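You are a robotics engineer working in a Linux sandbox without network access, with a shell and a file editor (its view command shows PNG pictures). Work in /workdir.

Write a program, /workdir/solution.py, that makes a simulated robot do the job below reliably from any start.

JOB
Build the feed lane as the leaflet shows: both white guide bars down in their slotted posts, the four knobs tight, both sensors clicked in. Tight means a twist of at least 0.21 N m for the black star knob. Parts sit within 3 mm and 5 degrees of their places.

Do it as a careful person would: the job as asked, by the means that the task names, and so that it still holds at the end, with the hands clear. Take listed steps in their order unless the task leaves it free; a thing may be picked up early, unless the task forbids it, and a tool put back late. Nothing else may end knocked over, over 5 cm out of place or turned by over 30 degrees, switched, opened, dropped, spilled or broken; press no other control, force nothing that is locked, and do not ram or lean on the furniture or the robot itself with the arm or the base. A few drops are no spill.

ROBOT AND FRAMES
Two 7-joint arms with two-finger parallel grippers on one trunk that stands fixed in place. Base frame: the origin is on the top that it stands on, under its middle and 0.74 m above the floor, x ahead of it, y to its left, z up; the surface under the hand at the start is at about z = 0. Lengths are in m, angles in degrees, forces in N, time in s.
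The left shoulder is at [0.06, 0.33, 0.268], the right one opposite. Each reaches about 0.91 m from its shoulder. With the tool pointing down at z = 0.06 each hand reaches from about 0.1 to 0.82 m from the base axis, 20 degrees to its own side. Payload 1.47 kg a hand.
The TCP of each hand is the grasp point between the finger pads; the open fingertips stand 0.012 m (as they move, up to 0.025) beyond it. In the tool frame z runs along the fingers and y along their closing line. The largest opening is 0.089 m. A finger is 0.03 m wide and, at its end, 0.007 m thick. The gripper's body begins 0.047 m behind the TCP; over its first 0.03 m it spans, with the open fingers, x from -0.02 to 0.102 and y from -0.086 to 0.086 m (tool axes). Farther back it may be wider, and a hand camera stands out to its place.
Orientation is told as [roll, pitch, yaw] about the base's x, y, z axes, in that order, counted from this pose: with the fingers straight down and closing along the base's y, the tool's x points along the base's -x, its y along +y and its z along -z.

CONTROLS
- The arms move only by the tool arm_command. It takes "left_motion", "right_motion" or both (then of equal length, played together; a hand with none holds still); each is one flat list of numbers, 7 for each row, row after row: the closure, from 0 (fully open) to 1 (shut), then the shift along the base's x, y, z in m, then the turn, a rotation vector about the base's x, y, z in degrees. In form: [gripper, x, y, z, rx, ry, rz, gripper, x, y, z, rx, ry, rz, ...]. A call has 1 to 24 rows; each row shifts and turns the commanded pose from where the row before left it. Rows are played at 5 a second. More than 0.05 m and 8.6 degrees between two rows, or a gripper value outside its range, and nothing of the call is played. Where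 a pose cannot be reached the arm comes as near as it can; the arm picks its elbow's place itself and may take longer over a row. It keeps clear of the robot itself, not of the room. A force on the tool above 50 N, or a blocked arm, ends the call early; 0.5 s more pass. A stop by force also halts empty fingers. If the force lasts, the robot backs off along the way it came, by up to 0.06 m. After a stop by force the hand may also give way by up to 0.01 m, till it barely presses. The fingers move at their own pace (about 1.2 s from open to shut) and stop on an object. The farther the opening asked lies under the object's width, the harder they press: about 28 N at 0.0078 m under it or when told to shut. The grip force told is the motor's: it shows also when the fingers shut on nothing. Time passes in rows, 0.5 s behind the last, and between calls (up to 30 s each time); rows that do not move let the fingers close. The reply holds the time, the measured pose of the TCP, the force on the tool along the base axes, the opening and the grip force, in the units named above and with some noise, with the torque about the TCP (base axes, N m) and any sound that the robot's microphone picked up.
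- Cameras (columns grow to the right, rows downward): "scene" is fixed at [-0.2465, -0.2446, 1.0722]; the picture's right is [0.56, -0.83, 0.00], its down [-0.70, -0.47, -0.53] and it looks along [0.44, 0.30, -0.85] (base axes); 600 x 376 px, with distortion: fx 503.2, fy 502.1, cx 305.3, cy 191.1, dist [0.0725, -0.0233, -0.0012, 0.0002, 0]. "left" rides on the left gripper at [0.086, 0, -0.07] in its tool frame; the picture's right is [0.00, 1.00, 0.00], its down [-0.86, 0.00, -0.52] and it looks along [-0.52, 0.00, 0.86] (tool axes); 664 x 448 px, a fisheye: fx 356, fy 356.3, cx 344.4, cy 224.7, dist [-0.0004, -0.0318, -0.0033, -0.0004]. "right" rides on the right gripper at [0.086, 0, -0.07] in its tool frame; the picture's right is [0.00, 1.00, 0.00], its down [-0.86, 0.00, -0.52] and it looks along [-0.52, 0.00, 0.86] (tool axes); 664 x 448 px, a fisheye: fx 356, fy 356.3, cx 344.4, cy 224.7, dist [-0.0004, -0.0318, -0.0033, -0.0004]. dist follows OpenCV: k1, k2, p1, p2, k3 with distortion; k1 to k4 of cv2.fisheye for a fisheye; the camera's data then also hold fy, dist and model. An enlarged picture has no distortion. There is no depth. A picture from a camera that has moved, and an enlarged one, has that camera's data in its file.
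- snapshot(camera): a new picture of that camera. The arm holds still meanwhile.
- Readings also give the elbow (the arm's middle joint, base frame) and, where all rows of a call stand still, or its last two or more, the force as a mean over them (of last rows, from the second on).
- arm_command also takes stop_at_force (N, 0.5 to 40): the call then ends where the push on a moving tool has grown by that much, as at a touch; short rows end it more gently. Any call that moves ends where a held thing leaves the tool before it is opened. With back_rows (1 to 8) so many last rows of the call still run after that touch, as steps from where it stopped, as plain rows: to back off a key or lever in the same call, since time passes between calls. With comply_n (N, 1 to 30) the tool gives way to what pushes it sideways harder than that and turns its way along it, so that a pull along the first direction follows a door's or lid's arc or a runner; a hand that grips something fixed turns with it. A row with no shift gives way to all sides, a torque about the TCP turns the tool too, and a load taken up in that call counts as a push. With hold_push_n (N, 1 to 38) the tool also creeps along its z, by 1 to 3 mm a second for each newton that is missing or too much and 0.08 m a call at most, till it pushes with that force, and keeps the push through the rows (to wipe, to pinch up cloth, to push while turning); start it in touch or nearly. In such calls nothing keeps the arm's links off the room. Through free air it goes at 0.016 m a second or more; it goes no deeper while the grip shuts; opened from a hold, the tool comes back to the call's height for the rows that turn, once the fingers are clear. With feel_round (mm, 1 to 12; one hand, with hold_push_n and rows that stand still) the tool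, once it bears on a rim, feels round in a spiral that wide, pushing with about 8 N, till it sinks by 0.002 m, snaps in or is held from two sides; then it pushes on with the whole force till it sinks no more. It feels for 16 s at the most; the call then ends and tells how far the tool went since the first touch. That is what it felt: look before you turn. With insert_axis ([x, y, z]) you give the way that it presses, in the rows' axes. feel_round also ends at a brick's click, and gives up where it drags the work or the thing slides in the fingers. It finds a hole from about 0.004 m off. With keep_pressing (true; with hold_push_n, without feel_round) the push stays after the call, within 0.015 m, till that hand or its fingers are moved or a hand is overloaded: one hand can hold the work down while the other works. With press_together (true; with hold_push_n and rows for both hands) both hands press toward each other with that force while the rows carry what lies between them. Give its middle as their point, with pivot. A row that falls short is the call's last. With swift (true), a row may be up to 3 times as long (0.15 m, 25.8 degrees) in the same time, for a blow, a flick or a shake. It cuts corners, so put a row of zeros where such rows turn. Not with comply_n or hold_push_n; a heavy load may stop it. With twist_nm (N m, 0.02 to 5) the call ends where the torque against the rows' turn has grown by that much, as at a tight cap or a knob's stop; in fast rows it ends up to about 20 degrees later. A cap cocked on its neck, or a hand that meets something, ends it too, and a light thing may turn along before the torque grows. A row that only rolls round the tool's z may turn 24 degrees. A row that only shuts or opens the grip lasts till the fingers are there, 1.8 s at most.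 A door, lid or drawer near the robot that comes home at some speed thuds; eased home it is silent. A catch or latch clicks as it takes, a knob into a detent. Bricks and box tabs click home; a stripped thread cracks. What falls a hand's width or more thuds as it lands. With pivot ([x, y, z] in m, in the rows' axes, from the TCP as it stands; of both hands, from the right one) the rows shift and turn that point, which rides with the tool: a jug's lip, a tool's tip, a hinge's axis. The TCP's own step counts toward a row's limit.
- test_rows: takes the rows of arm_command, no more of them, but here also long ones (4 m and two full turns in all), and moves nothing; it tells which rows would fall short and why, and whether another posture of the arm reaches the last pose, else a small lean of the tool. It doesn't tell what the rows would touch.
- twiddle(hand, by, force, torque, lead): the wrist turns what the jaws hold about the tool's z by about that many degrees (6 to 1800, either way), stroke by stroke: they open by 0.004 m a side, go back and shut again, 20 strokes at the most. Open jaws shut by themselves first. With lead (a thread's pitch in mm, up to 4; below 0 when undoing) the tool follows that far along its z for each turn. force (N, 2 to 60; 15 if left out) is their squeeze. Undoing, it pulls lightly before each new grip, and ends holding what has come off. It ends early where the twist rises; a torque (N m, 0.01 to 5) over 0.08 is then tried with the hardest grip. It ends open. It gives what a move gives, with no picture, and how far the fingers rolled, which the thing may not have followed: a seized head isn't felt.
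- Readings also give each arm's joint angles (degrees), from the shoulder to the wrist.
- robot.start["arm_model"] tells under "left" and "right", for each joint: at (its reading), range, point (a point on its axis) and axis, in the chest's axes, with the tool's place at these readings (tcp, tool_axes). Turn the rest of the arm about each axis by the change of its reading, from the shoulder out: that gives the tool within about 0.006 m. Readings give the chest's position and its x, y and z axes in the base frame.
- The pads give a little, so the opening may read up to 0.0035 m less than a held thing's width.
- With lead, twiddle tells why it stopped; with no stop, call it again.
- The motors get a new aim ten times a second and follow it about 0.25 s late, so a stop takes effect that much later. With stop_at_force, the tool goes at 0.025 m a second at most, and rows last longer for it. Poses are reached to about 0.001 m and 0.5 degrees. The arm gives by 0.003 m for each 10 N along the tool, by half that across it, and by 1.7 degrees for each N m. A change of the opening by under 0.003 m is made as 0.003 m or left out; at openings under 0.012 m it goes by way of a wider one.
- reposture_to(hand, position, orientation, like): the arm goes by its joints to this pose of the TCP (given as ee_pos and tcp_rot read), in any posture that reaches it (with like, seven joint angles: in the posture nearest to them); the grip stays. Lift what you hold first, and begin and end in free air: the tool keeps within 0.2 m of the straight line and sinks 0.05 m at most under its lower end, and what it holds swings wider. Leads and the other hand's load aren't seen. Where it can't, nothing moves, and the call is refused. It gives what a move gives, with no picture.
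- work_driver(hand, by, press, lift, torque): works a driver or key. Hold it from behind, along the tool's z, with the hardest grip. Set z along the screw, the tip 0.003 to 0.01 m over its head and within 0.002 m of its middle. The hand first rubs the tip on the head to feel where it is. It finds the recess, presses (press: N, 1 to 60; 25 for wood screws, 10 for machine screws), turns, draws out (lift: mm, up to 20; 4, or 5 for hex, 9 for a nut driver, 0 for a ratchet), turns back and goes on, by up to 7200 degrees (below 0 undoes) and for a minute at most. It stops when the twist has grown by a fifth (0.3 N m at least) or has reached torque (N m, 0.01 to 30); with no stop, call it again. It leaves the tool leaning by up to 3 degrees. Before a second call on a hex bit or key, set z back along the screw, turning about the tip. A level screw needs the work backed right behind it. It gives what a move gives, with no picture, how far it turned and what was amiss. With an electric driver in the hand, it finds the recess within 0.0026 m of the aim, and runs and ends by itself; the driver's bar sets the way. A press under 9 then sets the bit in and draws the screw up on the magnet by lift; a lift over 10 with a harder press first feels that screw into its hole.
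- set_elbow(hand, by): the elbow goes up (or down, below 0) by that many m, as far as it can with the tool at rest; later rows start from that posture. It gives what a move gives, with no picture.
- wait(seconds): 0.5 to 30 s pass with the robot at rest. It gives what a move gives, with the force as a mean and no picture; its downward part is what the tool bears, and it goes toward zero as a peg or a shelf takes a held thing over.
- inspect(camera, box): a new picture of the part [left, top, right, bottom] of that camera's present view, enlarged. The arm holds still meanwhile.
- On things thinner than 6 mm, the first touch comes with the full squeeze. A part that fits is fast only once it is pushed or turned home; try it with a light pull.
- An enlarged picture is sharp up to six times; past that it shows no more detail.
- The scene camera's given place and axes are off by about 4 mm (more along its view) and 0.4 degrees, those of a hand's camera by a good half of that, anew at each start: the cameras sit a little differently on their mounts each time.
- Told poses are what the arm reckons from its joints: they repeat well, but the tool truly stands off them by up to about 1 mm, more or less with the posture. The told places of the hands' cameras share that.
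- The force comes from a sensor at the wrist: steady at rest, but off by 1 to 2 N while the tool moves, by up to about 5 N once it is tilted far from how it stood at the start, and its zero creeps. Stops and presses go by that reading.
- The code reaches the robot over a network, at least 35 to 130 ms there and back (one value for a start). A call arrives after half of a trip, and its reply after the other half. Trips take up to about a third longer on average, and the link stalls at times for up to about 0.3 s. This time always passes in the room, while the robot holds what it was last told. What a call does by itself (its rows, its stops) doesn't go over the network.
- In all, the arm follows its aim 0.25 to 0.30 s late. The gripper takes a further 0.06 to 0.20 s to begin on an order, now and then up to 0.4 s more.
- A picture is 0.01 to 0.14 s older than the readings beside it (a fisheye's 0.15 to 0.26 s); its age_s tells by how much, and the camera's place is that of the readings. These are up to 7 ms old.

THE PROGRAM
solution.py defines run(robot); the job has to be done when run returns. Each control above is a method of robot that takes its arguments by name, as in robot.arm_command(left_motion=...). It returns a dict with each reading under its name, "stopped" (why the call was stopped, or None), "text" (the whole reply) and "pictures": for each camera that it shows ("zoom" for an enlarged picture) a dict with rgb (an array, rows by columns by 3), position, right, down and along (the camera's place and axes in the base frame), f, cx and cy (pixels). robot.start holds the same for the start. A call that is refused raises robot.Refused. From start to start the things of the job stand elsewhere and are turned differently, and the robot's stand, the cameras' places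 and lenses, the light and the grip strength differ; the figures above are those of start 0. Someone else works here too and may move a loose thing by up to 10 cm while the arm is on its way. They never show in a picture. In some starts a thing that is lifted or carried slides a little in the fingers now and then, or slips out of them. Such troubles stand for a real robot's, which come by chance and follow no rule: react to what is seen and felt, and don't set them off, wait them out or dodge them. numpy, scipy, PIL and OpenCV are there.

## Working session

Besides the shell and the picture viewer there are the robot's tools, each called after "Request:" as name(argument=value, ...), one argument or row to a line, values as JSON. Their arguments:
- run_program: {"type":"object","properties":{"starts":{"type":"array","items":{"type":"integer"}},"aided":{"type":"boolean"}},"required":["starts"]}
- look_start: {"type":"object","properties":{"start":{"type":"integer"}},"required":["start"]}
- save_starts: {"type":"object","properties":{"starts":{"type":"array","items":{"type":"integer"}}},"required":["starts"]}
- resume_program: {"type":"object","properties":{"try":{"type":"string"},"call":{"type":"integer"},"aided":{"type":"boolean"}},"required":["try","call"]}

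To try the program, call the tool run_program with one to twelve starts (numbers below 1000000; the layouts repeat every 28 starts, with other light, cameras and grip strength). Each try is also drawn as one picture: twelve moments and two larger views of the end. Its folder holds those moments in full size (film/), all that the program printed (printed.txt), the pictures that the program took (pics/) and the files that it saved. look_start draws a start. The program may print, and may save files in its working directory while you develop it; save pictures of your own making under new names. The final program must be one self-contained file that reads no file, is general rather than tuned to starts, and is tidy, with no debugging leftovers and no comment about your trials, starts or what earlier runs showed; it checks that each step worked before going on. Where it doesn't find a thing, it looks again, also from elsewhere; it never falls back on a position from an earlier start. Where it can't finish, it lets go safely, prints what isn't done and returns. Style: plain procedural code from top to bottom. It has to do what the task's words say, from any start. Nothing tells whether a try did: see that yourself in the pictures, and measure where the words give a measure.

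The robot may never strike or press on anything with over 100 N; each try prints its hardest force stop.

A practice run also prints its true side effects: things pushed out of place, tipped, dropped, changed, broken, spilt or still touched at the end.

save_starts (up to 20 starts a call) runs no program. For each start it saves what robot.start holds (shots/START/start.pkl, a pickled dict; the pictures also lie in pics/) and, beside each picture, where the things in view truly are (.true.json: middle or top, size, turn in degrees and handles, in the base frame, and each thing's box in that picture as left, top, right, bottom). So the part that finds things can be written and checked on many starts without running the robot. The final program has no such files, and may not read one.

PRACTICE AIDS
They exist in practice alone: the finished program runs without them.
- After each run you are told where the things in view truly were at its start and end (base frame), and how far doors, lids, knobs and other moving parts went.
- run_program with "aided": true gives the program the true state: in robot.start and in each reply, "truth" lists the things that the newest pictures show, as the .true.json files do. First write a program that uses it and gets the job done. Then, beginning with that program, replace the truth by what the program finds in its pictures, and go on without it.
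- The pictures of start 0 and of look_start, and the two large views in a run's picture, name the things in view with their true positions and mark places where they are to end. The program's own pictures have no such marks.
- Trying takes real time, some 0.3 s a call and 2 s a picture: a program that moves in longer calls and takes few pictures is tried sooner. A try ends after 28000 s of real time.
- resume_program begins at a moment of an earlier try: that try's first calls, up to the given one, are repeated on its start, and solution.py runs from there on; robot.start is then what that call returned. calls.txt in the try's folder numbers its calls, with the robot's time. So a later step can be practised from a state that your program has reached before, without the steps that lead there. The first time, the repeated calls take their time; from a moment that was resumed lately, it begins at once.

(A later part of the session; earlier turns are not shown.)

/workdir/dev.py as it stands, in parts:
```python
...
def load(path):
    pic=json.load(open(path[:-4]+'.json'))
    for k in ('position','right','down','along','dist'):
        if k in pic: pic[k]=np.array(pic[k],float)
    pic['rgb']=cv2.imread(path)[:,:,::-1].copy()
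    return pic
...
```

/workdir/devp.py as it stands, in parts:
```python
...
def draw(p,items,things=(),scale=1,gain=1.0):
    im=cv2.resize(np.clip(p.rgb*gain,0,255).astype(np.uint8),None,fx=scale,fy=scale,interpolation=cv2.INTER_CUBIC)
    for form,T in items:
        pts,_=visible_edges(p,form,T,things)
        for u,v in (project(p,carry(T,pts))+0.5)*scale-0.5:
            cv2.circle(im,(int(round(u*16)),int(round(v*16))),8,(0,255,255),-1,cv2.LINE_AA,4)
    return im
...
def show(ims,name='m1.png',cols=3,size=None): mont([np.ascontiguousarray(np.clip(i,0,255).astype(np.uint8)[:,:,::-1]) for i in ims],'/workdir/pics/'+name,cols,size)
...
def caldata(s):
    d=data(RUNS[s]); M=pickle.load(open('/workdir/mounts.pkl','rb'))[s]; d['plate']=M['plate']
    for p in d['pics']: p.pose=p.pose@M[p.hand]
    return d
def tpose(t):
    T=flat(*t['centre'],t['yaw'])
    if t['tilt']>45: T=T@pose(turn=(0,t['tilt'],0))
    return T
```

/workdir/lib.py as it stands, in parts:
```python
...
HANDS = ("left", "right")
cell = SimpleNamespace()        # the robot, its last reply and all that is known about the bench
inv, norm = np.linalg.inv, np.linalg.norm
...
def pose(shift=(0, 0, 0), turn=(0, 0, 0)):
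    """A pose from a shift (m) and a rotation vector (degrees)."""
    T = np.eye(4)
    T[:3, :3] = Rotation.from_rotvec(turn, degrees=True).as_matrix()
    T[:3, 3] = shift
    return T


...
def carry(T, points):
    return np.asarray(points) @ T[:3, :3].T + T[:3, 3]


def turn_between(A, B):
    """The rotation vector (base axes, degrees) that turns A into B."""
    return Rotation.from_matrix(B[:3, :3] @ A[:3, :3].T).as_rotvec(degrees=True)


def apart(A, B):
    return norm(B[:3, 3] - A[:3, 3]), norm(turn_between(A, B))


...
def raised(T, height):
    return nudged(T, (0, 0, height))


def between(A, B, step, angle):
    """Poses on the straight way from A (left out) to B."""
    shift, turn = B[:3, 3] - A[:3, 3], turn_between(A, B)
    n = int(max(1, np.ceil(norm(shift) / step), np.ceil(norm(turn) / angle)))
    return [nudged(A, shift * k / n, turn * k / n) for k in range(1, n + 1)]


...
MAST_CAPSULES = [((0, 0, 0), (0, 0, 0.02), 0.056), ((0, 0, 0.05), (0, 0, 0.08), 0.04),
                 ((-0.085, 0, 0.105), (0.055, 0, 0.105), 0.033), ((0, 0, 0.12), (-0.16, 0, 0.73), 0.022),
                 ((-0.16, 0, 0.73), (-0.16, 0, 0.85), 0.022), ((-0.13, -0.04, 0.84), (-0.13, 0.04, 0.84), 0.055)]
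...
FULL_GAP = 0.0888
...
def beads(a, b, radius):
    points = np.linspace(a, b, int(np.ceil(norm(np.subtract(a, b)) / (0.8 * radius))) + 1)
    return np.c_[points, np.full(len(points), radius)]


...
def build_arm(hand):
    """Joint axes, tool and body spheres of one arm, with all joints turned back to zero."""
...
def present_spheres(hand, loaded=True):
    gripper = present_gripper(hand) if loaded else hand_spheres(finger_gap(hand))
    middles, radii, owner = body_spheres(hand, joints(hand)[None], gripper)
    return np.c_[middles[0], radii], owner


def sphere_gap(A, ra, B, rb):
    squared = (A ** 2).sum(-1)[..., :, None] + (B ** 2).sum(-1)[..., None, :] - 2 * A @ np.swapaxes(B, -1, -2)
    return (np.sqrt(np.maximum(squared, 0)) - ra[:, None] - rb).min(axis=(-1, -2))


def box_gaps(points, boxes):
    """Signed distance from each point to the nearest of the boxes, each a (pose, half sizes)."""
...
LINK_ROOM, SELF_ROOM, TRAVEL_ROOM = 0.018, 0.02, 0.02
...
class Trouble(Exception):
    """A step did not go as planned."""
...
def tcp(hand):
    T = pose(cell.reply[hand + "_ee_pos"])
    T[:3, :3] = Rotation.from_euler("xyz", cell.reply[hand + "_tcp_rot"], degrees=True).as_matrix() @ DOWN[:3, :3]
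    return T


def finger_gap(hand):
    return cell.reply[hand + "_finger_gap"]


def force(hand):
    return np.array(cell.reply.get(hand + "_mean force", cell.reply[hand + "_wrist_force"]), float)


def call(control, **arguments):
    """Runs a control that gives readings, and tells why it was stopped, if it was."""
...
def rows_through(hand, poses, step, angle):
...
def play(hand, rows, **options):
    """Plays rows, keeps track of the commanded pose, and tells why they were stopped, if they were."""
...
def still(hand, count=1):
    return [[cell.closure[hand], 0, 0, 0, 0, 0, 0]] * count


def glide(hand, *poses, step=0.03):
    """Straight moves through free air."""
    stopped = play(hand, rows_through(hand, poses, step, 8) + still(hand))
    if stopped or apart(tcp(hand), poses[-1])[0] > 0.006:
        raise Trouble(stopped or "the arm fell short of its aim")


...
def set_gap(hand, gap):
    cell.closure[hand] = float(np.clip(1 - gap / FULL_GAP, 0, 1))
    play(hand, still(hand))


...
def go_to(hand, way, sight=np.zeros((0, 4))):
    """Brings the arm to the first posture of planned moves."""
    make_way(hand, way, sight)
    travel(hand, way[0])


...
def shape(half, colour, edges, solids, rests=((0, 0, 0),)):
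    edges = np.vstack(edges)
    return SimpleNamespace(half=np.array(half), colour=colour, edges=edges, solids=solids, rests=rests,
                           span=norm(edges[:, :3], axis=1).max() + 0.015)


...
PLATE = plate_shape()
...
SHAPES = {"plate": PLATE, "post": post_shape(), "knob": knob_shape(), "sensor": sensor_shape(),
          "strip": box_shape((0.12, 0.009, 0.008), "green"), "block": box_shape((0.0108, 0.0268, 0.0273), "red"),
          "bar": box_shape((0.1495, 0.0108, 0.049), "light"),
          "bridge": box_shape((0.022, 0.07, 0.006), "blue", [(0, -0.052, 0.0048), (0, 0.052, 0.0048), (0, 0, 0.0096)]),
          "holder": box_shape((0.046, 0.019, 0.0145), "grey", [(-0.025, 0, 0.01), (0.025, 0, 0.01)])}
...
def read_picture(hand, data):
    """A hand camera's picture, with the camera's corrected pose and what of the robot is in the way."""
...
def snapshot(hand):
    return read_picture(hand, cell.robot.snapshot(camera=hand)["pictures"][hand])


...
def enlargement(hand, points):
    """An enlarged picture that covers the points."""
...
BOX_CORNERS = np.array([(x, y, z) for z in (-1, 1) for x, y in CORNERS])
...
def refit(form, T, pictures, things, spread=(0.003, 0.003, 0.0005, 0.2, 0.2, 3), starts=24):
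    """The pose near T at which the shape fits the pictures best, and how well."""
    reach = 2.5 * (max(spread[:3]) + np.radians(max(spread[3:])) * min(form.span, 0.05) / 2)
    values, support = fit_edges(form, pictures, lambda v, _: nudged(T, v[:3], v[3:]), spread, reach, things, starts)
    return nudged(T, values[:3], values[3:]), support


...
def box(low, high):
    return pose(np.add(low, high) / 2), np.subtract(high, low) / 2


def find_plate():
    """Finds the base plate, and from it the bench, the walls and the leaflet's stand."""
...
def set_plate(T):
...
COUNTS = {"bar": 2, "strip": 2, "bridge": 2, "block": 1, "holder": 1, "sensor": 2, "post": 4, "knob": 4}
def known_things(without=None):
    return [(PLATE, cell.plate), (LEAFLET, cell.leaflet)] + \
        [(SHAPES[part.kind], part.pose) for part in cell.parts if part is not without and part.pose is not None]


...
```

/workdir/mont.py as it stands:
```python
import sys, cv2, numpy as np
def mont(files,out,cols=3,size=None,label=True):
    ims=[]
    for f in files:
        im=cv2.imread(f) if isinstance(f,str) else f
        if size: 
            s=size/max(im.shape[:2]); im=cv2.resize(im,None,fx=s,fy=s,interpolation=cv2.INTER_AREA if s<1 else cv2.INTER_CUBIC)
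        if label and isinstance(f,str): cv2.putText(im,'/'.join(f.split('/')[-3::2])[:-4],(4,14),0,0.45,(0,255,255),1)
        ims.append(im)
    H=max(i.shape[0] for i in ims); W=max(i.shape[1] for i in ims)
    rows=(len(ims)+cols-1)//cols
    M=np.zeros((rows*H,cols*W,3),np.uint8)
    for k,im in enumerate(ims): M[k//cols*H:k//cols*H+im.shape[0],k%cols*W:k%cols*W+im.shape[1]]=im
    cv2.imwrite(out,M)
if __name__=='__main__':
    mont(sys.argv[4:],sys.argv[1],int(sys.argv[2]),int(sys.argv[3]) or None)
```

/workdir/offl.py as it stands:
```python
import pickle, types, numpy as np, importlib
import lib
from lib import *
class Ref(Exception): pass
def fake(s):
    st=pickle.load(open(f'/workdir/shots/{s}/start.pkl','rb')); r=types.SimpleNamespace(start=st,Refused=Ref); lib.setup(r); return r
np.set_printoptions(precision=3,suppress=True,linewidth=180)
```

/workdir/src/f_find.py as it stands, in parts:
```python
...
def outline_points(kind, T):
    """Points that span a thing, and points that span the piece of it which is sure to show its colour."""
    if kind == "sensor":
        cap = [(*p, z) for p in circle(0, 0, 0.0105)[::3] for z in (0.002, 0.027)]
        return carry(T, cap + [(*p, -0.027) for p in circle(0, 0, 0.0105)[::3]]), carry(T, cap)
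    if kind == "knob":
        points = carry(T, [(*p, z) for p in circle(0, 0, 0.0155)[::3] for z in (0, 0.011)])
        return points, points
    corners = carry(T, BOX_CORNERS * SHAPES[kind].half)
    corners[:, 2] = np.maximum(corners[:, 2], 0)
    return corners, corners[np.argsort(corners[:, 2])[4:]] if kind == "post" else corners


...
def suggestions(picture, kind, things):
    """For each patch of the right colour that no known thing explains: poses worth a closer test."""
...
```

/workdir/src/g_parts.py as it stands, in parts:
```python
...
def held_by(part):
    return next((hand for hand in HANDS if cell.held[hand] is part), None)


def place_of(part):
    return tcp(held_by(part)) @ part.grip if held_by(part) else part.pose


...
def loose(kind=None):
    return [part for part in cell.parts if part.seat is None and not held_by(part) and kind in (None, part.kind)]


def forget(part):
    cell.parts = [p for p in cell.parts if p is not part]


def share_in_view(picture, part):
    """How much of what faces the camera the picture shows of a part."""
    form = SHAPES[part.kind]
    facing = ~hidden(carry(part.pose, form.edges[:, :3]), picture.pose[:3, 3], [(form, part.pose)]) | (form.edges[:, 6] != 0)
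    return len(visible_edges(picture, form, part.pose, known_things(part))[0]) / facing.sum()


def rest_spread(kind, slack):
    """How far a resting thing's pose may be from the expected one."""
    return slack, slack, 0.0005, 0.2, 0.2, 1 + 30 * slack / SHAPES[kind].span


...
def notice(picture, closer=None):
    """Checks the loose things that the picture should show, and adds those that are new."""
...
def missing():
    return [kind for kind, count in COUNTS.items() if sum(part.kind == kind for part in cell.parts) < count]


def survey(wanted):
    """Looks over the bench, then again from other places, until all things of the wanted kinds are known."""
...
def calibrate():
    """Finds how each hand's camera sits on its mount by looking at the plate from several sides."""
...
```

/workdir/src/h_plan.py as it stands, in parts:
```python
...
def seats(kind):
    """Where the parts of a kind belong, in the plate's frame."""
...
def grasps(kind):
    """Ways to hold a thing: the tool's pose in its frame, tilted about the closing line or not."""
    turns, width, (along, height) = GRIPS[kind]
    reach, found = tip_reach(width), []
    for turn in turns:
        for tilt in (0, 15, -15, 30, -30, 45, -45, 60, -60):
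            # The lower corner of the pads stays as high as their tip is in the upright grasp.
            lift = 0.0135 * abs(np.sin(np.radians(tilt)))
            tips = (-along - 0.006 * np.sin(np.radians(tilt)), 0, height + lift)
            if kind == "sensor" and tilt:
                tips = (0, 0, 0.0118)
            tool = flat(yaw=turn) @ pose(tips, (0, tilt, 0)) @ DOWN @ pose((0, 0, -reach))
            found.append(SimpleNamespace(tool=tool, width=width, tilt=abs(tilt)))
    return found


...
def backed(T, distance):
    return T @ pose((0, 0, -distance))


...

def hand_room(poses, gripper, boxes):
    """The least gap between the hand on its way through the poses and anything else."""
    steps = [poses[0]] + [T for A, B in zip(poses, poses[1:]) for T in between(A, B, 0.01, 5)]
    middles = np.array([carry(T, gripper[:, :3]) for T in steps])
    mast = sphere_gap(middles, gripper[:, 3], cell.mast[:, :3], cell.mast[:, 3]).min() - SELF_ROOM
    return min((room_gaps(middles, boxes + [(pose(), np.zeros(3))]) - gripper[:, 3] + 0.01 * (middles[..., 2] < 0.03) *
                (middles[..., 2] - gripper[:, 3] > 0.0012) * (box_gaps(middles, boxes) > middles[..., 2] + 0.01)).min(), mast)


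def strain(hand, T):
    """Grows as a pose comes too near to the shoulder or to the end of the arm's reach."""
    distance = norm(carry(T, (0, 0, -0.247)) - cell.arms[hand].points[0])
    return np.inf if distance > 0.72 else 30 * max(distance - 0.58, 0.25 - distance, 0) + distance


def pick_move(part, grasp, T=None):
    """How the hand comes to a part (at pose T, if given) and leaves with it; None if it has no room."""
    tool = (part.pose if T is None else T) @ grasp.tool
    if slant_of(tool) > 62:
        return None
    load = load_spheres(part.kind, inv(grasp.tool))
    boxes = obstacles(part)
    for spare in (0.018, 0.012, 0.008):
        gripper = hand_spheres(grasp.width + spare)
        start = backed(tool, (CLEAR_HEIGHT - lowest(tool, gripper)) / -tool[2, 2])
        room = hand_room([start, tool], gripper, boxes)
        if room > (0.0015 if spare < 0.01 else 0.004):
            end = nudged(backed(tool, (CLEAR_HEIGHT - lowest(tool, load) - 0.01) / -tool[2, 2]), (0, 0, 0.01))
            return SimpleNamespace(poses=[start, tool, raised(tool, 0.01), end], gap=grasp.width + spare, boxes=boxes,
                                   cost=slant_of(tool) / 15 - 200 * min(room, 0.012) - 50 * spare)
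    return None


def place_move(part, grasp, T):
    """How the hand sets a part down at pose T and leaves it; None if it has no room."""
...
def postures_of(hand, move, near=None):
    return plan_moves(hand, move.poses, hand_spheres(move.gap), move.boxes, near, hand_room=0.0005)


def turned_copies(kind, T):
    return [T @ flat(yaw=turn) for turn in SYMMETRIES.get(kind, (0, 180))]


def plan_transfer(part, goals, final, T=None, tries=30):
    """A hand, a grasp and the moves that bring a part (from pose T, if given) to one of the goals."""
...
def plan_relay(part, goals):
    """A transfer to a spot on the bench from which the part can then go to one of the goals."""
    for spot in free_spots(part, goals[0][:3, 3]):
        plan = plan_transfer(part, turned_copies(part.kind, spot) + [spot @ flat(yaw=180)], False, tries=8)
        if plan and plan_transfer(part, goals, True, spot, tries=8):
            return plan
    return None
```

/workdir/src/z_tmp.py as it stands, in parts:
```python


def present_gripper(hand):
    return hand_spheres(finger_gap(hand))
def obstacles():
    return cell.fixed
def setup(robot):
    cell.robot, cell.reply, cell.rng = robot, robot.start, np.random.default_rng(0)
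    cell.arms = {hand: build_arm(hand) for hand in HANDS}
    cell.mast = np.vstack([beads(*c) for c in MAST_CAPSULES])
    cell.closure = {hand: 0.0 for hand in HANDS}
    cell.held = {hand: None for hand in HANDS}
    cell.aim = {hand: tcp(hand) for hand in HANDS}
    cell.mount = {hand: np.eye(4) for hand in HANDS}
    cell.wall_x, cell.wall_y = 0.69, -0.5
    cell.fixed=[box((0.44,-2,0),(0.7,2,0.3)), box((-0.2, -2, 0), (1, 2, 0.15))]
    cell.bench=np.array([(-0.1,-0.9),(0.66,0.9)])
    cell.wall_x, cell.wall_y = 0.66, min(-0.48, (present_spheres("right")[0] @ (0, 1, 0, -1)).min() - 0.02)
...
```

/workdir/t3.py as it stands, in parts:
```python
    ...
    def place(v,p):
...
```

```bash
cd /workdir && python3 - <<'EOF'
s=open('src/h_plan.py').read()
a=s.index('def hand_room('); b=s.index('def strain')
s=s[:a]+'''def hand_room(poses, gripper, boxes):
    """The least gap that the hand keeps on its way through the poses; it may skim the bench."""
    steps = [poses[0]] + [T for A, B in zip(poses, poses[1:]) for T in between(A, B, 0.01, 5)]
    middles, radii = np.array([carry(T, gripper[:, :3]) for T in steps]), gripper[:, 3]
    return min((box_gaps(middles, boxes) - radii).min(), 10 * (middles[..., 2] - radii).min(),
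               sphere_gap(middles, radii, cell.mast[:, :3], cell.mast[:, 3]).min() - SELF_ROOM)


'''+s[b:]
s=s.replace("tips = (0, 0, 0.0118)","tips = (0, 0, 0.0041 + 0.0077 * abs(np.tan(np.radians(tilt))))")
s=s.replace('''            return SimpleNamespace(poses=[start, tool, raised(tool, 0.01), end], gap''','''            look = start @ pose((max(load[:, 0].max() - 0.07, 0), 0, 0))
            return SimpleNamespace(poses=[look, start, tool, raised(tool, 0.01), end], gap''')
s=s.replace("strain(hand, pick.poses[1]) + strain(hand, place.poses[1]) + \\\n                    apart(pick.poses[1], place.poses[1])","strain(hand, pick.poses[2]) + strain(hand, place.poses[1]) + \\\n                    apart(pick.poses[2], place.poses[1])")
open('src/h_plan.py','w').write(s)
EOF
cat > src/i_work.py <<'EOF'


# ------------------------------------------------------------------ picking and placing

# How far above its seat a part can first meet what it goes on or into.
ENTRY = {"strip": 0.004, "block": 0.004, "post": 0.133, "bar": 0.101, "bridge": 0.028, "knob": 0.016, "sensor": 0.024}


def corners_of(kind, T):
    return carry(T, BOX_CORNERS * SHAPES[kind].half)


def feel_toward(hand, T, push=4, step=0.004):
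    """A straight move that ends at a touch; tells whether it did."""
    return bool(play(hand, rows_through(hand, [T], step, 2) + still(hand), stop_at_force=push))


def locate(part, pictures, slack):
    """Corrects a loose part's pose from close pictures; raises Trouble if it is not there any more."""
    spread = np.array(rest_spread(part.kind, slack))
    spread[2] = 0.001
    if part.kind == "sensor":
        spread[3:5] = 2 if part.pose[2, 2] < 0.9 else 0.5
    fit = refit(SHAPES[part.kind], part.pose, pictures, known_things(part), spread, 40)
    log("locate", part.kind, (fit.pose[:3, 3] - part.pose[:3, 3]) * 1000, turn_between(part.pose, fit.pose), fit.support, fit.doubt[:3] * 1000)  # dbg
    keep(pictures, "locate", part.kind, fit.pose)  # dbg
    if fit.support < max(0.75 * BELIEF[part.kind][1], 0.2):
        forget(part)
        raise Trouble(f"the {part.kind} is not where it was seen")
    part.pose = fit.pose


def pick(part, plan):
    hand, grasp = plan.hand, plan.grasp
    go_to(hand, plan.way)
    set_gap(hand, FULL_GAP)
    picture = snapshot(hand)
    try:
        locate(part, [picture], 0.003)
    finally:
        notice(picture)
    move = pick_move(part, grasp)
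    if not move:
        raise Trouble(f"there is no room round the {part.kind}")
    near = backed(move.poses[2], 0.065)
    cell.closure[hand] = 1 - move.gap / FULL_GAP
    glide(hand, move.poses[1], near)
    locate(part, [enlargement(hand, corners_of(part.kind, part.pose))], 0.001)
    tool = part.pose @ grasp.tool
    glide(hand, backed(tool, 0.05))
    if feel_toward(hand, tool, 5, 0.005):
        glide(hand, move.poses[1])
        forget(part)
        raise Trouble(f"the fingers met something on the way to the {part.kind}")
    offset = carry(inv(tcp(hand)), tool[:3, 3])
    set_gap(hand, grasp.width - 0.01)
    play(hand, still(hand, 2))
    log("grip", finger_gap(hand), offset * 1000, force(hand))  # dbg
    if not -0.004 < finger_gap(hand) - grasp.width < 0.003:
        set_gap(hand, move.gap)
        glide(hand, move.poses[1])
        forget(part)
        raise Trouble(f"the fingers did not close on the {part.kind} as expected")
    part.grip, part.grasp, cell.held[hand] = pose(offset * (1, 0, 1)) @ inv(grasp.tool), grasp, part
    glide(hand, move.poses[3], step=0.005)
    glide(hand, move.poses[4])
    log("lifted", finger_gap(hand), force(hand))  # dbg


def measure_grip(hand, pictures):
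    """Corrects the pose of the held part in the fingers."""
    part = cell.held[hand]
    form, things, tool = SHAPES[part.kind], known_things(part), tcp(hand)
    fits = [refit(form, tool @ part.grip, pictures, things, spread, starts, tool) for spread, starts in
            (((0.001, 0.0005, 0.001, 0.3, 1, 0.3), 24), ((0.005, 0.0005, 0.005, 0.3, 6, 0.3), 100))]
    fit = fits[1] if fits[1].support > fits[0].support + 0.05 else fits[0]
    change = inv(tool) @ fit.pose @ inv(part.grip)
    log("in hand", change[:3, 3] * 1000, turn_between(np.eye(4), change), [round(f.support, 2) for f in fits], fit.doubt[:3] * 1000, fit.doubt[3:])  # dbg
    keep(pictures, "grip", part.kind, fit.pose)  # dbg
    part.grip = inv(tool) @ fit.pose
    return fit.support


def measure_plate(pictures, near):
    """The shift that takes the plate as it is known to the plate as these pictures show it."""
    fit = refit(PLATE, cell.plate, pictures, known_things()[1:], (0.001, 0.001, 0.001, 0.1, 0.1, 0.2), 40, pose(near))
    shift = fit.pose @ inv(cell.plate)
    log("plate", (carry(shift, near) - near) * 1000, turn_between(np.eye(4), shift), fit.support, fit.doubt[:3] * 1000, fit.doubt[3:])  # dbg
    keep(pictures, "plate", "plate", fit.pose)  # dbg
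    return shift if fit.support > 0.25 else np.eye(4)


def aim_at(hand, goal):
    """The tool pose that puts the held part at the goal, measured from where the hand hovers."""
    part = cell.held[hand]
    entry = carry(goal, (0, 0, ENTRY[part.kind] - SHAPES[part.kind].half[2]))
    region = np.vstack([corners_of(part.kind, place_of(part)), entry + 0.03 * BOX_CORNERS[:4] * (1, 1, 0)])
    pictures = [snapshot(hand), enlargement(hand, region)]
    measure_grip(hand, pictures)
    return measure_plate(pictures, entry) @ goal @ inv(part.grip)


def let_go(hand, move):
    part = cell.held[hand]
    part.pose = place_of(part)
    set_gap(hand, move.gap)
    cell.held[hand] = None
    away = backed(tcp(hand), 0.04)
    glide(hand, away, step=0.01)
    glide(hand, raised(away, move.poses[3][2, 3] - away[2, 3]))


def bring(hand, goals):
    """Carries the held part over one of the goals, and tells the move that sets it down there."""
    part = cell.held[hand]
    grasp = SimpleNamespace(tool=inv(part.grip), width=part.grasp.width)
    moves = [move for move in (place_move(part, grasp, goal) for goal in goals) if move]
    for move in sorted(moves, key=lambda m: m.cost + strain(hand, m.poses[1]) + apart(tcp(hand), m.poses[1])[1] / 200):
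        way = postures_of(hand, move)
        if way is not None:
            go_to(hand, way)
            return move
    raise Trouble(f"the {part.kind} cannot be brought to its place")


def set_down(hand, goals):
    move = bring(hand, goals)
    glide(hand, raised(move.poses[1], 0.025))
    measure_grip(hand, [snapshot(hand)])
    tool = move.goal @ inv(cell.held[hand].grip)
    glide(hand, raised(tool, 0.008))
    feel_toward(hand, raised(tool, -0.004), 3, 0.002)
    let_go(hand, move)


def fit_in(hand, goals, seat):
    part = cell.held[hand]
    move = bring(hand, goals)
    entry = ENTRY[part.kind]
    for attempt in range(3):
        glide(hand, raised(move.goal @ inv(part.grip), entry + 0.025))
        tool = aim_at(hand, move.goal)
        glide(hand, raised(tool, entry + 0.005), step=0.01)
        log("landing", (tcp(hand)[:3, 3] - raised(tool, entry + 0.005)[:3, 3]) * 1000, turn_between(tool, tcp(hand)))  # dbg
        touched = feel_toward(hand, raised(tool, entry - 0.008), 4, 0.002)
        if not touched and entry > 0.008:
            touched = feel_toward(hand, raised(tool, -0.004), 6, 0.004)
        height = tcp(hand)[2, 3] - tool[2, 3]
        log("sank", part.kind, touched, height * 1000, force(hand), cell.reply["text"][:200])  # dbg
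        if height < 0.002 or part.kind in ("knob", "sensor"):
            break
        stopped = play(hand, still(hand, 2), hold_push_n=10, feel_round=4, insert_axis=[0, 0, -1])
        height = tcp(hand)[2, 3] - tool[2, 3]
        log("felt", stopped, (tcp(hand)[:3, 3] - tool[:3, 3]) * 1000, cell.reply["text"][:400])  # dbg
        if height < entry - 0.002 and height > 0.002:
            feel_toward(hand, raised(tcp(hand), -height - 0.004), 6, 0.004)
            height = tcp(hand)[2, 3] - tool[2, 3]
            log("sank on", height * 1000)  # dbg
        if height < 0.002:
            break
        glide(hand, raised(tcp(hand), entry + 0.01 - height), step=0.008)
    else:
        raise Trouble(f"the {part.kind} does not go in")
    if part.kind == "knob":
        for _ in range(5):
            stopped = call("twiddle", hand=hand, by=1800, force=20, torque=0.35, lead=1.25)
            cell.aim[hand] = tcp(hand)
            log("twiddle", stopped, (tcp(hand)[:3, 3] - tool[:3, 3]) * 1000, cell.reply["text"][:600])  # dbg
            if stopped:
                break
    if part.kind == "sensor":
        stopped = play(hand, still(hand, 2), hold_push_n=25, feel_round=3, insert_axis=[0, 0, -1])
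        log("pressed", stopped, (tcp(hand)[:3, 3] - tool[:3, 3]) * 1000, cell.reply["text"][:600])  # dbg
    let_go(hand, move)
    part.pose, part.seat = move.goal, seat
    keep([snapshot(hand)], "after", part.kind, part.pose)  # dbg


def fit_next(kind):
    """Brings one more part of a kind to its seat, or nearer to it."""
    survey([kind])
    taken = [part.seat for part in cell.parts if part.kind == kind]
    places = [(n, cell.plate @ T) for n, T in enumerate(seats(kind)) if n not in taken]
    places.sort(key=lambda place: place[1][1, 3])
    parts = sorted(loose(kind), key=lambda part: part.pose[1, 3])
    pairs = list(zip(parts, places)) + [(part, place) for part in parts for place in places]
    for part, (seat, T) in pairs:
        plan = plan_transfer(part, turned_copies(kind, T), True)
        if plan:
            log("plan", kind, plan.hand, part.pose[:3, 3], seat, plan.grasp.tilt)  # dbg
            pick(part, plan)
            return fit_in(plan.hand, plan.goals, seat)
    for part, (seat, T) in pairs:
        plan = plan_relay(part, turned_copies(kind, T))
        if plan:
            log("relay", kind, plan.hand, part.pose[:3, 3], plan.goals[0][:3, 3], plan.grasp.tilt)  # dbg
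            pick(part, plan)
            return set_down(plan.hand, plan.goals)
    raise Trouble(f"no {kind} can be reached")


ORDER = ("strip", "block", "post", "bar", "bridge", "knob", "sensor")


def to_do(kind):
    return COUNTS[kind] - sum(part.kind == kind and part.seat is not None for part in cell.parts)


def setup(robot):
    cell.robot, cell.reply, cell.rng, cell.parts = robot, robot.start, np.random.default_rng(0), []
    cell.arms = {hand: build_arm(hand) for hand in HANDS}
    cell.mast = np.vstack([beads(*c) for c in MAST_CAPSULES])
    cell.closure = {hand: 0.0 for hand in HANDS}
    cell.held = {hand: None for hand in HANDS}
    cell.aim = {hand: tcp(hand) for hand in HANDS}
    cell.mount = {hand: np.eye(4) for hand in HANDS}
    cell.lens = {hand: read_picture(hand, robot.start["pictures"][hand]) for hand in HANDS}
    # Until the plate is found, the leaflet and the walls are taken to be as near as they can be.
    cell.fixed = [box((0.44, -2, 0), (0.7, 2, 0.3))]
    cell.bench = np.array([(-0.1, -0.9), (0.66, 0.9)])
    cell.wall_x, cell.wall_y = 0.66, min(-0.48, (present_spheres("right")[0] @ (0, 1, 0, -1)).min() - 0.02)


def build():
    for kind in ORDER:
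        for _ in range(4 * COUNTS[kind] + 4):
            if to_do(kind):
                checkpoint()  # dbg
                try:
                    fit_next(kind)
                except Trouble as trouble:
                    print(trouble)
                    if any(cell.held.values()):
                        raise
        if to_do(kind):
            raise Trouble(f"not every {kind} is in its place")


def run(robot):
    setup(robot)
    find_plate()
    calibrate()
    survey(COUNTS)
    build()
EOF
git init -q 2>/dev/null; rm src/z_tmp.py; cat > dbg.py <<'EOF'


# ---- dev harness
import pickle, zlib, base64, traceback
np.set_printoptions(precision=3, suppress=True, linewidth=200)
DEV = SimpleNamespace(n=0, pics=[], t0=time.time(), keep=True)
def log(*a):
    print(f"[{DEV.n} {cell.reply.get('clock', 0):.0f}s]", *[np.round(x, 2 if np.abs(x).max() > 1.5 else 3) if isinstance(x, (float, np.ndarray, np.floating)) else x for x in a], flush=True)
def keep(pictures, tag, kind, T):
    if not DEV.keep: return
    out = []
    for p in pictures:
        q = SimpleNamespace(**vars(p)); q.rgb = cv2.imencode('.png', p.rgb.astype(np.uint8))[1]; q.slopes = q.colours = None; q.fingers = [F for _, F in p.fingers]; out.append(q)
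    pickle.dump(dict(pics=out, tag=tag, kind=kind, T=T, parts=[dict(kind=p.kind, pose=place_of(p), seat=p.seat, held=held_by(p)) for p in cell.parts], plate=cell.plate), open(f'k_{DEV.n:04d}_{tag}.pkl', 'wb'))
def checkpoint():
    st = {k: v for k, v in vars(cell).items() if k not in ('robot', 'reply', 'lens')}
    st['lens'] = {h: SimpleNamespace(**{**vars(l), 'rgb': np.zeros(l.rgb.shape[:2], np.uint8), 'fingers': [], 'slopes': None, 'colours': None}) for h, l in cell.lens.items()}
    open(f'state_{DEV.n}.b64', 'wb').write(base64.b64encode(zlib.compress(pickle.dumps(st))))
    log('checkpoint')
class Counted:
    def __init__(self, robot): self.r = robot; self.start = robot.start; self.Refused = robot.Refused
    def __getattr__(self, name):
        f = getattr(self.r, name)
        def g(**k):
            DEV.n += 1
            r = f(**k)
            if r.get('stopped') and 'stop_at_force' not in k: print(f'   <{DEV.n} {name} stopped: {r["stopped"]}>')
            return r
        return g
real_run = run
def run(robot):
    robot = Counted(robot)
    try:
        if 'STATE' in globals():
            vars(cell).update(pickle.loads(zlib.decompress(base64.b64decode(STATE)))); cell.robot, cell.reply, DEV.n = robot, robot.start, CALL
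            resumed()
        else:
            real_run(robot)
    except Exception:
        traceback.print_exc(limit=-4, file=__import__('sys').stdout)
    log('end', round(time.time() - DEV.t0), 's real', round(time.process_time()), 's cpu')
def resumed():
    build()
EOF
cat > build.sh <<'EOF'
#!/bin/bash
# build.sh            dev build        build.sh RUN CALL [extra.py]   resume build       build.sh final
cd /workdir
cat src/[a-z]_*.py dbg.py > lib.py
if [ "$1" == final ]; then cat src/[a-z]_*.py | grep -v '  # dbg$' > solution.py
elif [ -n "$2" ]; then (cat lib.py; echo "CALL = $2"; echo "STATE = '$(cat runs/$1/state_$2.b64)'"; [ -n "$3" ] && cat $3) > solution.py
else (cat lib.py; [ -n "$1" ] && cat $1) > solution.py; fi
python3 -m py_compile solution.py
EOF
./build.sh; cat > t12.py <<'EOF'
# offline: survey on recorded pictures, then plan the whole job
from devp import *
import sys
lib.DEV.keep=False
quiet='-q' in sys.argv
for s in [int(a) for a in sys.argv[1:] if a!='-q']:
    fake(s); d=caldata(s); set_plate(d['plate']); t0=time.time()
    L=lib.log; lib.log=lambda *a:None
    for p in d['pics']:
        if p.tag=='survey': notice(p)
    lib.log=L
    TT=[(t['name'].split()[-1],t) for t in d['truth']]
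    print(s,'missing',missing(),'n',len(cell.parts),round(time.time()-t0),end=' ')
    for p in cell.parts:
        e=min([norm(p.pose[:3,3]-t['centre']) for k,t in TT if k==p.kind]+[9])
        if e>0.003 and p.kind!='holder': print(p.kind,round(e*1000),end='; ')
    print()
    for p in cell.parts:
        if p.kind=='sensor':
            p.pose=tpose(min([t for k,t in TT if k=='sensor'],key=lambda t:norm(p.pose[:3,3]-t['centre']))); p.sure=True
    pickle.dump((cell.plate,cell.parts),open(f'layouts/{s}.pkl','wb'))
EOF
mkdir -p layouts; export OMP_NUM_THREADS=1; python3 t12.py 0 1 2 3 4 5 6 > o1.txt & python3 t12.py 7 8 9 10 11 12 13 > o2.txt; wait; cat o1.txt o2.txt
```

```text
0 missing ['bar'] n 17 7 knob 4; 
1 missing ['holder', 'post', 'knob'] n 15 6 post 3; sensor 21; knob 243; 
2 missing ['bar'] n 16 9 post 3; knob 65; 
3 missing [] n 18 6 bridge 3; bar 4; knob 4; strip 4; post 3; post 4; sensor 3; strip 4; knob 117; 
4 missing ['bar'] n 17 7 knob 144; bar 4; 
5 missing ['post'] n 17 8 bar 4; 
6 missing [] n 18 6 bar 6; 
7 missing [] n 18 6 bar 4; bar 3; knob 410; 
8 missing ['bar', 'post', 'sensor', 'knob'] n 13 5 bar 4; knob 311; 
9 missing ['bar', 'strip'] n 16 7 bar 4; bridge 4; knob 3; knob 3; 
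10 missing ['bar', 'strip'] n 16 7 knob 3; bar 4; post 3; knob 298; 
11 missing [] n 18 7 knob 3; 
12 missing [] n 18 7 bridge 5; knob 3; knob 4; sensor 3; 
13 missing ['bar'] n 17 7 
```

```bash
cd /workdir && cat > t13.py <<'EOF'
from devp import *
import sys
ims=[]
for s in (0,2,4,13,1):
    fake(s); d=caldata(s); set_plate(d['plate'])
    TT=[(t['name'].split()[-1],t) for t in d['truth']]
    for i,p in enumerate(d['pics']):
        if p.tag!='survey': continue
        for k,t in TT:
            if k!='bar' or s==1: continue
            part=SimpleNamespace(kind=k,pose=tpose(t),seat=None)
            sh=share_in_view(p,part)
            if sh<0.5: continue
            fit=refit(SHAPES[k],part.pose,[p],known_things(),rest_spread(k,0.003),12)
            sc=[(round(a,2),round(norm(T[:3,3]-part.pose[:3,3])*1000)) for f in suggestions(p,k,known_things()) for a,T in f if norm(T[:3,3]-part.pose[:3,3])<0.1]
            print(s,i,round(t['centre'][1],2),round(sh,2),round(fit.support,2),fit.doubt[:2]*1000,sc)
            if sh>0.8 and (not sc or sc[0][0]<0.55) and len(ims)<12:
                ims+= [cv2.resize(draw(p,[(SHAPES[k],part.pose)]),(520,350)), cv2.resize(np.dstack([p.colours[0]['light']*255.,p.colours[1]*100.,p.colours[0]['grey']*255.]),(520,350))]
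show(ims,'m1.png',4)
EOF
python3 t13.py
```

```text
0 8 0.43 1.0 0.71 [0.603 0.266] [(0.46, 26)]
0 9 0.43 1.0 0.7 [0.798 0.226] [(0.53, 6)]
0 12 0.43 0.71 0.63 [1.867 0.284] [(0.57, 8)]
0 13 0.43 0.8 0.6 [0.704 0.757] []
0 13 -0.05 0.93 0.59 [0.67 0.21] [(0.88, 1)]
0 14 -0.05 0.69 0.86 [0.768 0.244] [(0.76, 5)]
0 15 -0.05 1.0 0.69 [0.577 0.256] [(0.49, 2)]
0 16 -0.05 0.61 0.74 [0.996 0.329] []
2 8 -0.46 0.8 0.57 [0.849 0.64 ] []
2 9 0.03 1.0 0.69 [0.561 0.269] []
2 9 -0.46 0.72 0.59 [1.579 0.59 ] []
2 11 0.03 0.79 0.81 [1.014 0.281] []
2 12 0.03 0.79 0.75 [0.668 0.376] []
2 13 0.03 0.98 0.62 [0.702 0.611] []
2 14 0.03 0.75 0.5 [0.773 0.798] []
2 15 -0.46 1.0 0.61 [0.477 0.359] []
2 16 -0.46 1.0 0.55 [0.715 0.348] []
2 17 0.03 0.96 0.52 [1.032 1.2  ] []
2 17 -0.46 0.92 0.53 [0.706 0.38 ] []
4 8 0.01 0.77 0.67 [1.148 0.226] []
4 9 0.01 1.0 0.67 [0.989 0.288] []
4 9 -0.48 0.72 0.57 [1.196 0.579] []
4 10 0.01 1.0 0.62 [0.671 0.394] []
4 10 -0.48 0.96 0.56 [0.918 1.162] []
4 11 0.01 1.0 0.71 [0.574 0.357] [(0.52, 1)]
4 11 -0.48 0.96 0.55 [0.917 1.166] []
4 12 0.01 1.0 0.67 [0.637 0.36 ] [(0.56, 2)]
4 13 0.01 0.87 0.67 [0.836 0.606] []
4 14 0.01 0.73 0.74 [0.887 0.734] []
4 14 -0.48 1.0 0.7 [0.667 0.198] [(0.77, 2)]
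4 15 -0.48 0.97 0.63 [0.508 0.303] []
4 16 -0.48 0.65 0.61 [0.881 0.361] []
13 8 0.08 1.0 0.62 [0.762 0.179] [(0.95, 3)]
13 8 -0.4 0.54 0.49 [0.687 1.143] []
13 9 0.08 1.0 0.77 [0.668 0.251] [(0.89, 16)]
13 9 -0.4 0.88 0.55 [0.82  0.743] []
13 10 0.08 0.87 0.63 [0.499 0.405] [(0.61, 1)]
13 10 -0.4 0.96 0.51 [0.966 1.202] []
13 11 0.08 1.0 0.6 [0.696 0.394] [(0.82, 2)]
13 11 -0.4 0.96 0.48 [0.952 1.227] []
13 12 0.08 1.0 0.58 [0.584 0.416] [(0.81, 2)]
13 12 -0.4 0.56 0.4 [1.094 1.791] []
13 13 -0.4 0.59 0.79 [0.643 0.339] [(0.59, 15)]
13 14 0.08 0.98 0.67 [0.577 0.51 ] []
13 14 -0.4 0.79 0.76 [1.381 0.258] [(0.86, 2)]
13 15 -0.4 1.0 0.62 [0.629 0.246] []
13 16 -0.4 0.52 0.67 [0.933 0.433] []
```

View /workdir/pics/m1.png

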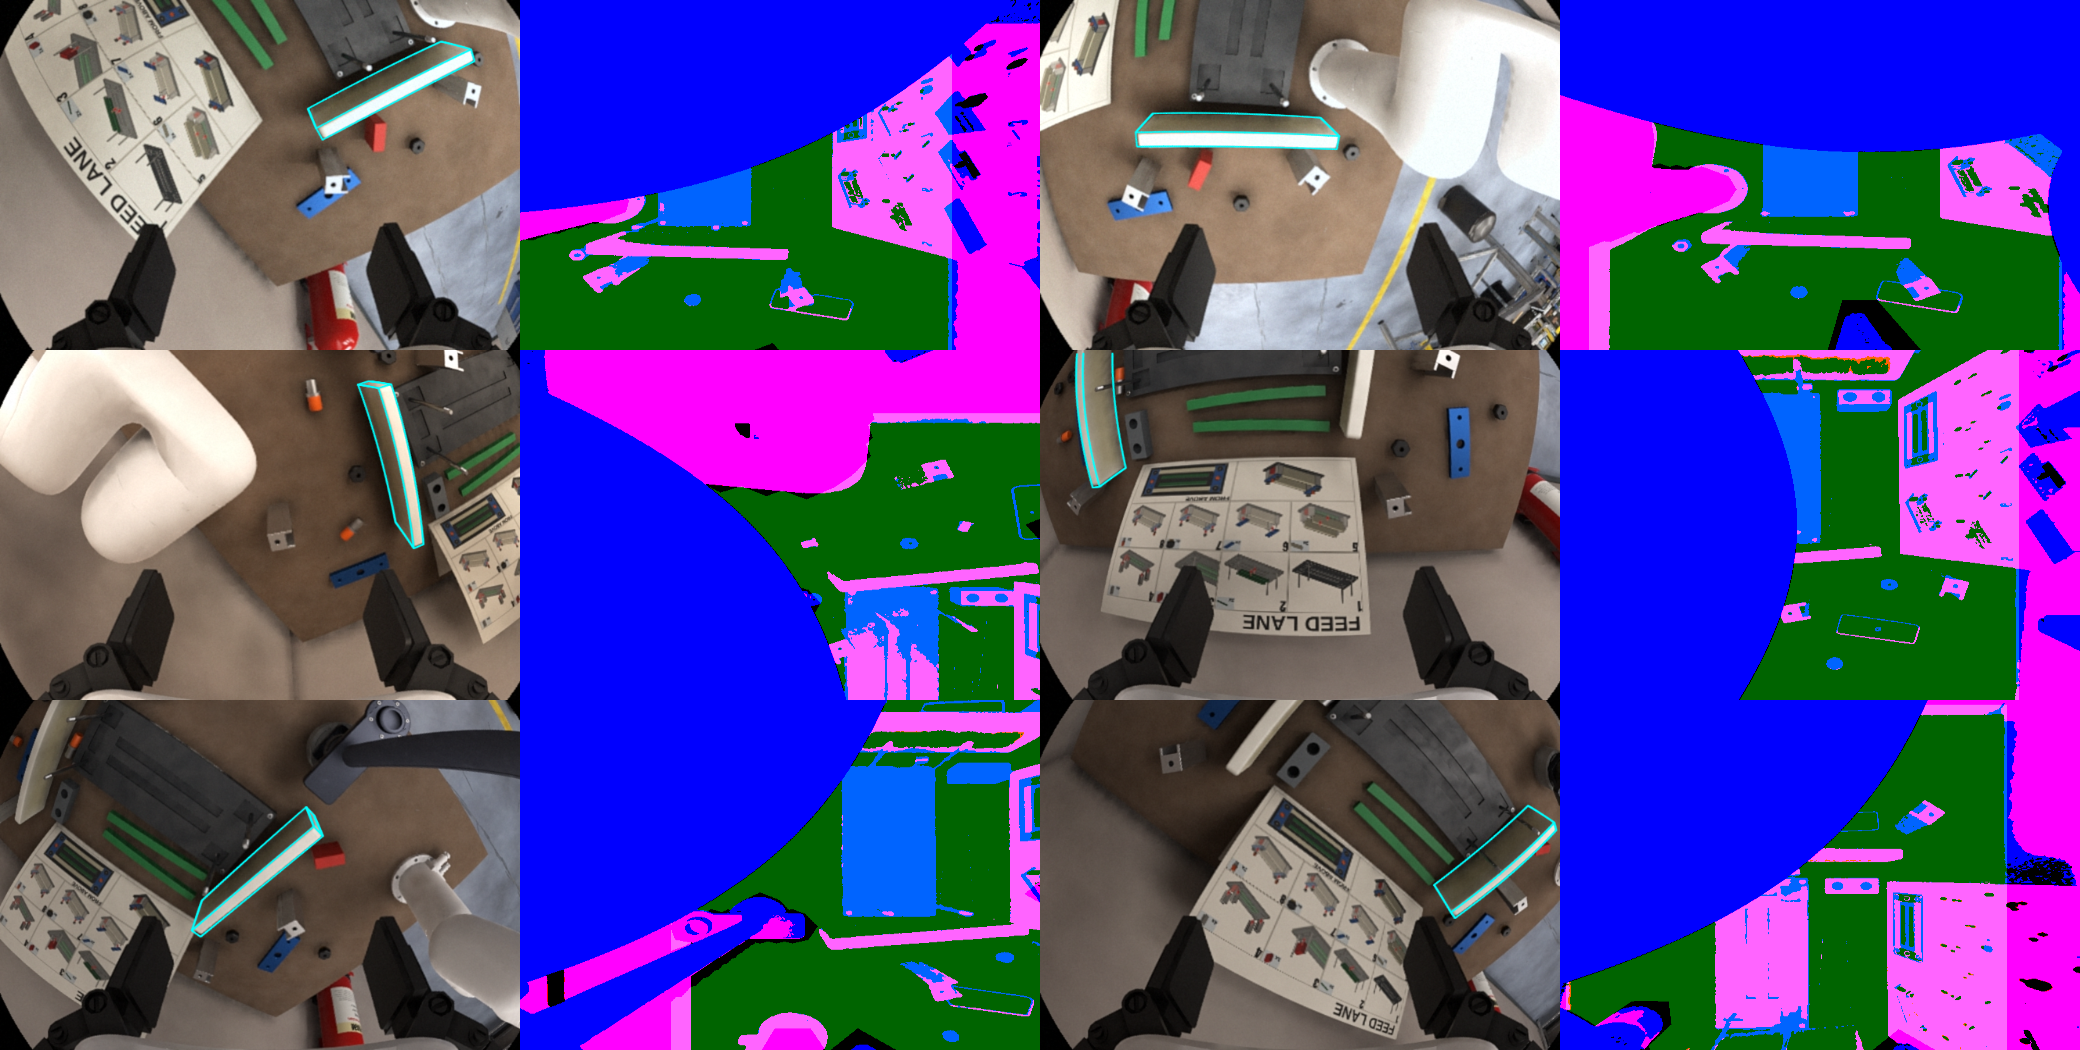

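```bash
cd /workdir && sed -i 's/if kind == "post" else corners$/if kind in ("post", "bar") else corners/' src/f_find.py && ./build.sh && export OMP_NUM_THREADS=1; python3 t12.py 0 1 2 3 4 5 6 > o1.txt & python3 t12.py 7 8 9 10 11 12 13 > o2.txt; wait; cat o1.txt o2.txt
cat > t14.py <<'EOF'
# offline: plan the whole job on a saved layout
from devp import *
import sys
def layout(s):
    fake(s); plate,parts=pickle.load(open(f'layouts/{s}.pkl','rb')); set_plate(plate); cell.parts=parts
for s in map(int,sys.argv[1:]):
    layout(s); print(s,end=' ')
    def pk(part,plan): cell.cur=part; cell.plan=plan
    def fi(hand,goals,seat): cell.cur.pose=goals[0]; cell.cur.seat=seat; print(f'{cell.cur.kind[:2]}{hand[0].upper()}{cell.plan.grasp.tilt or ""}',end='')
    def sd(hand,goals): cell.cur.pose=goals[0]; print(f'({cell.cur.kind[:2]}{hand[0].upper()}{cell.plan.grasp.tilt or ""}>{goals[0][0,3]:.2f},{goals[0][1,3]:.2f})',end='')
    lib.pick,lib.fit_in,lib.set_down,lib.survey,lib.log=pk,fi,sd,lambda k:None,lambda *a:None
    for kind in ORDER:
        for _ in range(8):
            if not loose(kind) or not to_do(kind): break
            t0=time.time()
            try: fit_next(kind)
            except Trouble as e: print('!!',e,[p.pose[:3,3] for p in loose(kind)],end=' '); break
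            finally: print(f'[{time.time()-t0:.0f}]' if time.time()-t0>2 else '',end=' ',flush=True)
    print()
EOF
timeout 500 python3 t14.py 0 1 2 3 4 5 6 > o1.txt & timeout 500 python3 t14.py 7 8 9 10 11 12 13 > o2.txt; wait; cat o1.txt o2.txt
```

```text
0 missing [] n 18 8 
1 missing ['holder', 'post', 'knob'] n 15 8 bar 3; post 3; sensor 21; knob 243; 
2 missing [] n 18 11 post 3; knob 65; 
3 missing [] n 18 7 bridge 3; knob 4; strip 4; post 3; post 4; sensor 3; strip 4; knob 117; 
4 missing [] n 18 8 bar 3; knob 144; 
5 missing ['post'] n 17 9 bar 4; 
6 missing [] n 18 7 bar 3; 
7 missing [] n 18 8 bar 8; bar 3; knob 410; 
8 missing ['post', 'sensor', 'knob'] n 14 7 bar 4; bar 4; knob 311; 
9 missing ['strip'] n 17 8 bar 4; bridge 4; knob 3; knob 3; 
10 missing ['strip'] n 17 8 knob 3; bar 3; post 3; knob 298; 
11 missing [] n 18 8 knob 3; 
12 missing [] n 18 7 bar 4; bridge 5; knob 3; knob 4; sensor 3; 
13 missing [] n 18 8 
0 stR stL blL poR poL poL (poL>0.40,0.20)[2] poL15 baR baL brR brL knR knL knL !! no knob can be reached [array([0.094, 0.029, 0.012])] [17] seR60 seL60 
1 stR stR (blL>0.43,0.00)[3] blR poR poR15 poL baR baR brR brL knR knR knR seR60 seR[2] 
2 stR stR blR poR poR15 poL poL baR baR15 brR brL knR knR knL knL seR60 !! no sensor can be reached [array([ 0.276, -0.415,  0.013])] [6] 
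3 stL stL blL poR poL poL poL15 baL baL15 brR brL knL knR knL knL seL60 !! no sensor can be reached [array([0.417, 0.068, 0.013])] [6] 
4 stR stR (blR30>0.43,-0.10) blR poR poR poL poR15 baR15 baR brR (brL30>0.22,0.02) brR knR knR knR knL !! no sensor can be reached [array([ 0.564, -0.687,  0.013]), array([ 0.56 , -0.544,  0.013])] [37] 
5 stR stR blR poR poR poL baR baR brR brL knR knL knL knL seR60 seR30 
6 stR !! no strip can be reached [array([ 0.384, -0.238,  0.008])] [5] blR poR poR poL poL baR baR brR brL knR knR knL (knR30>0.31,0.02)[3] knR seR60 !! no sensor can be reached [array([ 0.335, -0.589,  0.013])] [8] 
7 stR stR blR poR poR poL poR baR baR15 brR brL knR knR knR knL seR45 !! no sensor can be reached [array([ 0.041, -0.443,  0.013])] [33] 
8 stR stR (blL>0.43,-0.05) blR poR poR poL baR baL brR brL knL (knR30>0.43,-0.20)[5] knR (knL30>0.43,-0.08)[2] knR 
9 stL !! no block can be reached [array([0.159, 0.283, 0.027])] [25] poR poR poL poL baR baL brR brL15 knL knL knL knL seR60 seL60 
10 stL blL poR poR poL poL baR baL brR brL knR knR knR knL !! no sensor can be reached [array([ 0.077, -0.183,  0.013]), array([ 0.227, -0.376,  0.013])] [28] 
11 stR stR blR poR poR poR poL baR baR brR brL knR knR knL knL seR60 seR[2] 
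12 stR !! no strip can be reached [array([0.39 , 0.016, 0.008])] [5] blR poL poL poL poR baR baL brR brL knR knL knL !! no knob can be reached [array([ 0.182, -0.251,  0.012])] [34] !! no sensor can be reached [array([ 0.276, -0.435,  0.013]), array([ 0.414, -0.552,  0.013])] [41] 
13 stR stR blR poR poR poR poL baR baR15 brR brR knR knR knR knL seR60 !! no sensor can be reached [array([ 0.17 , -0.319,  0.013])] [17] 
```

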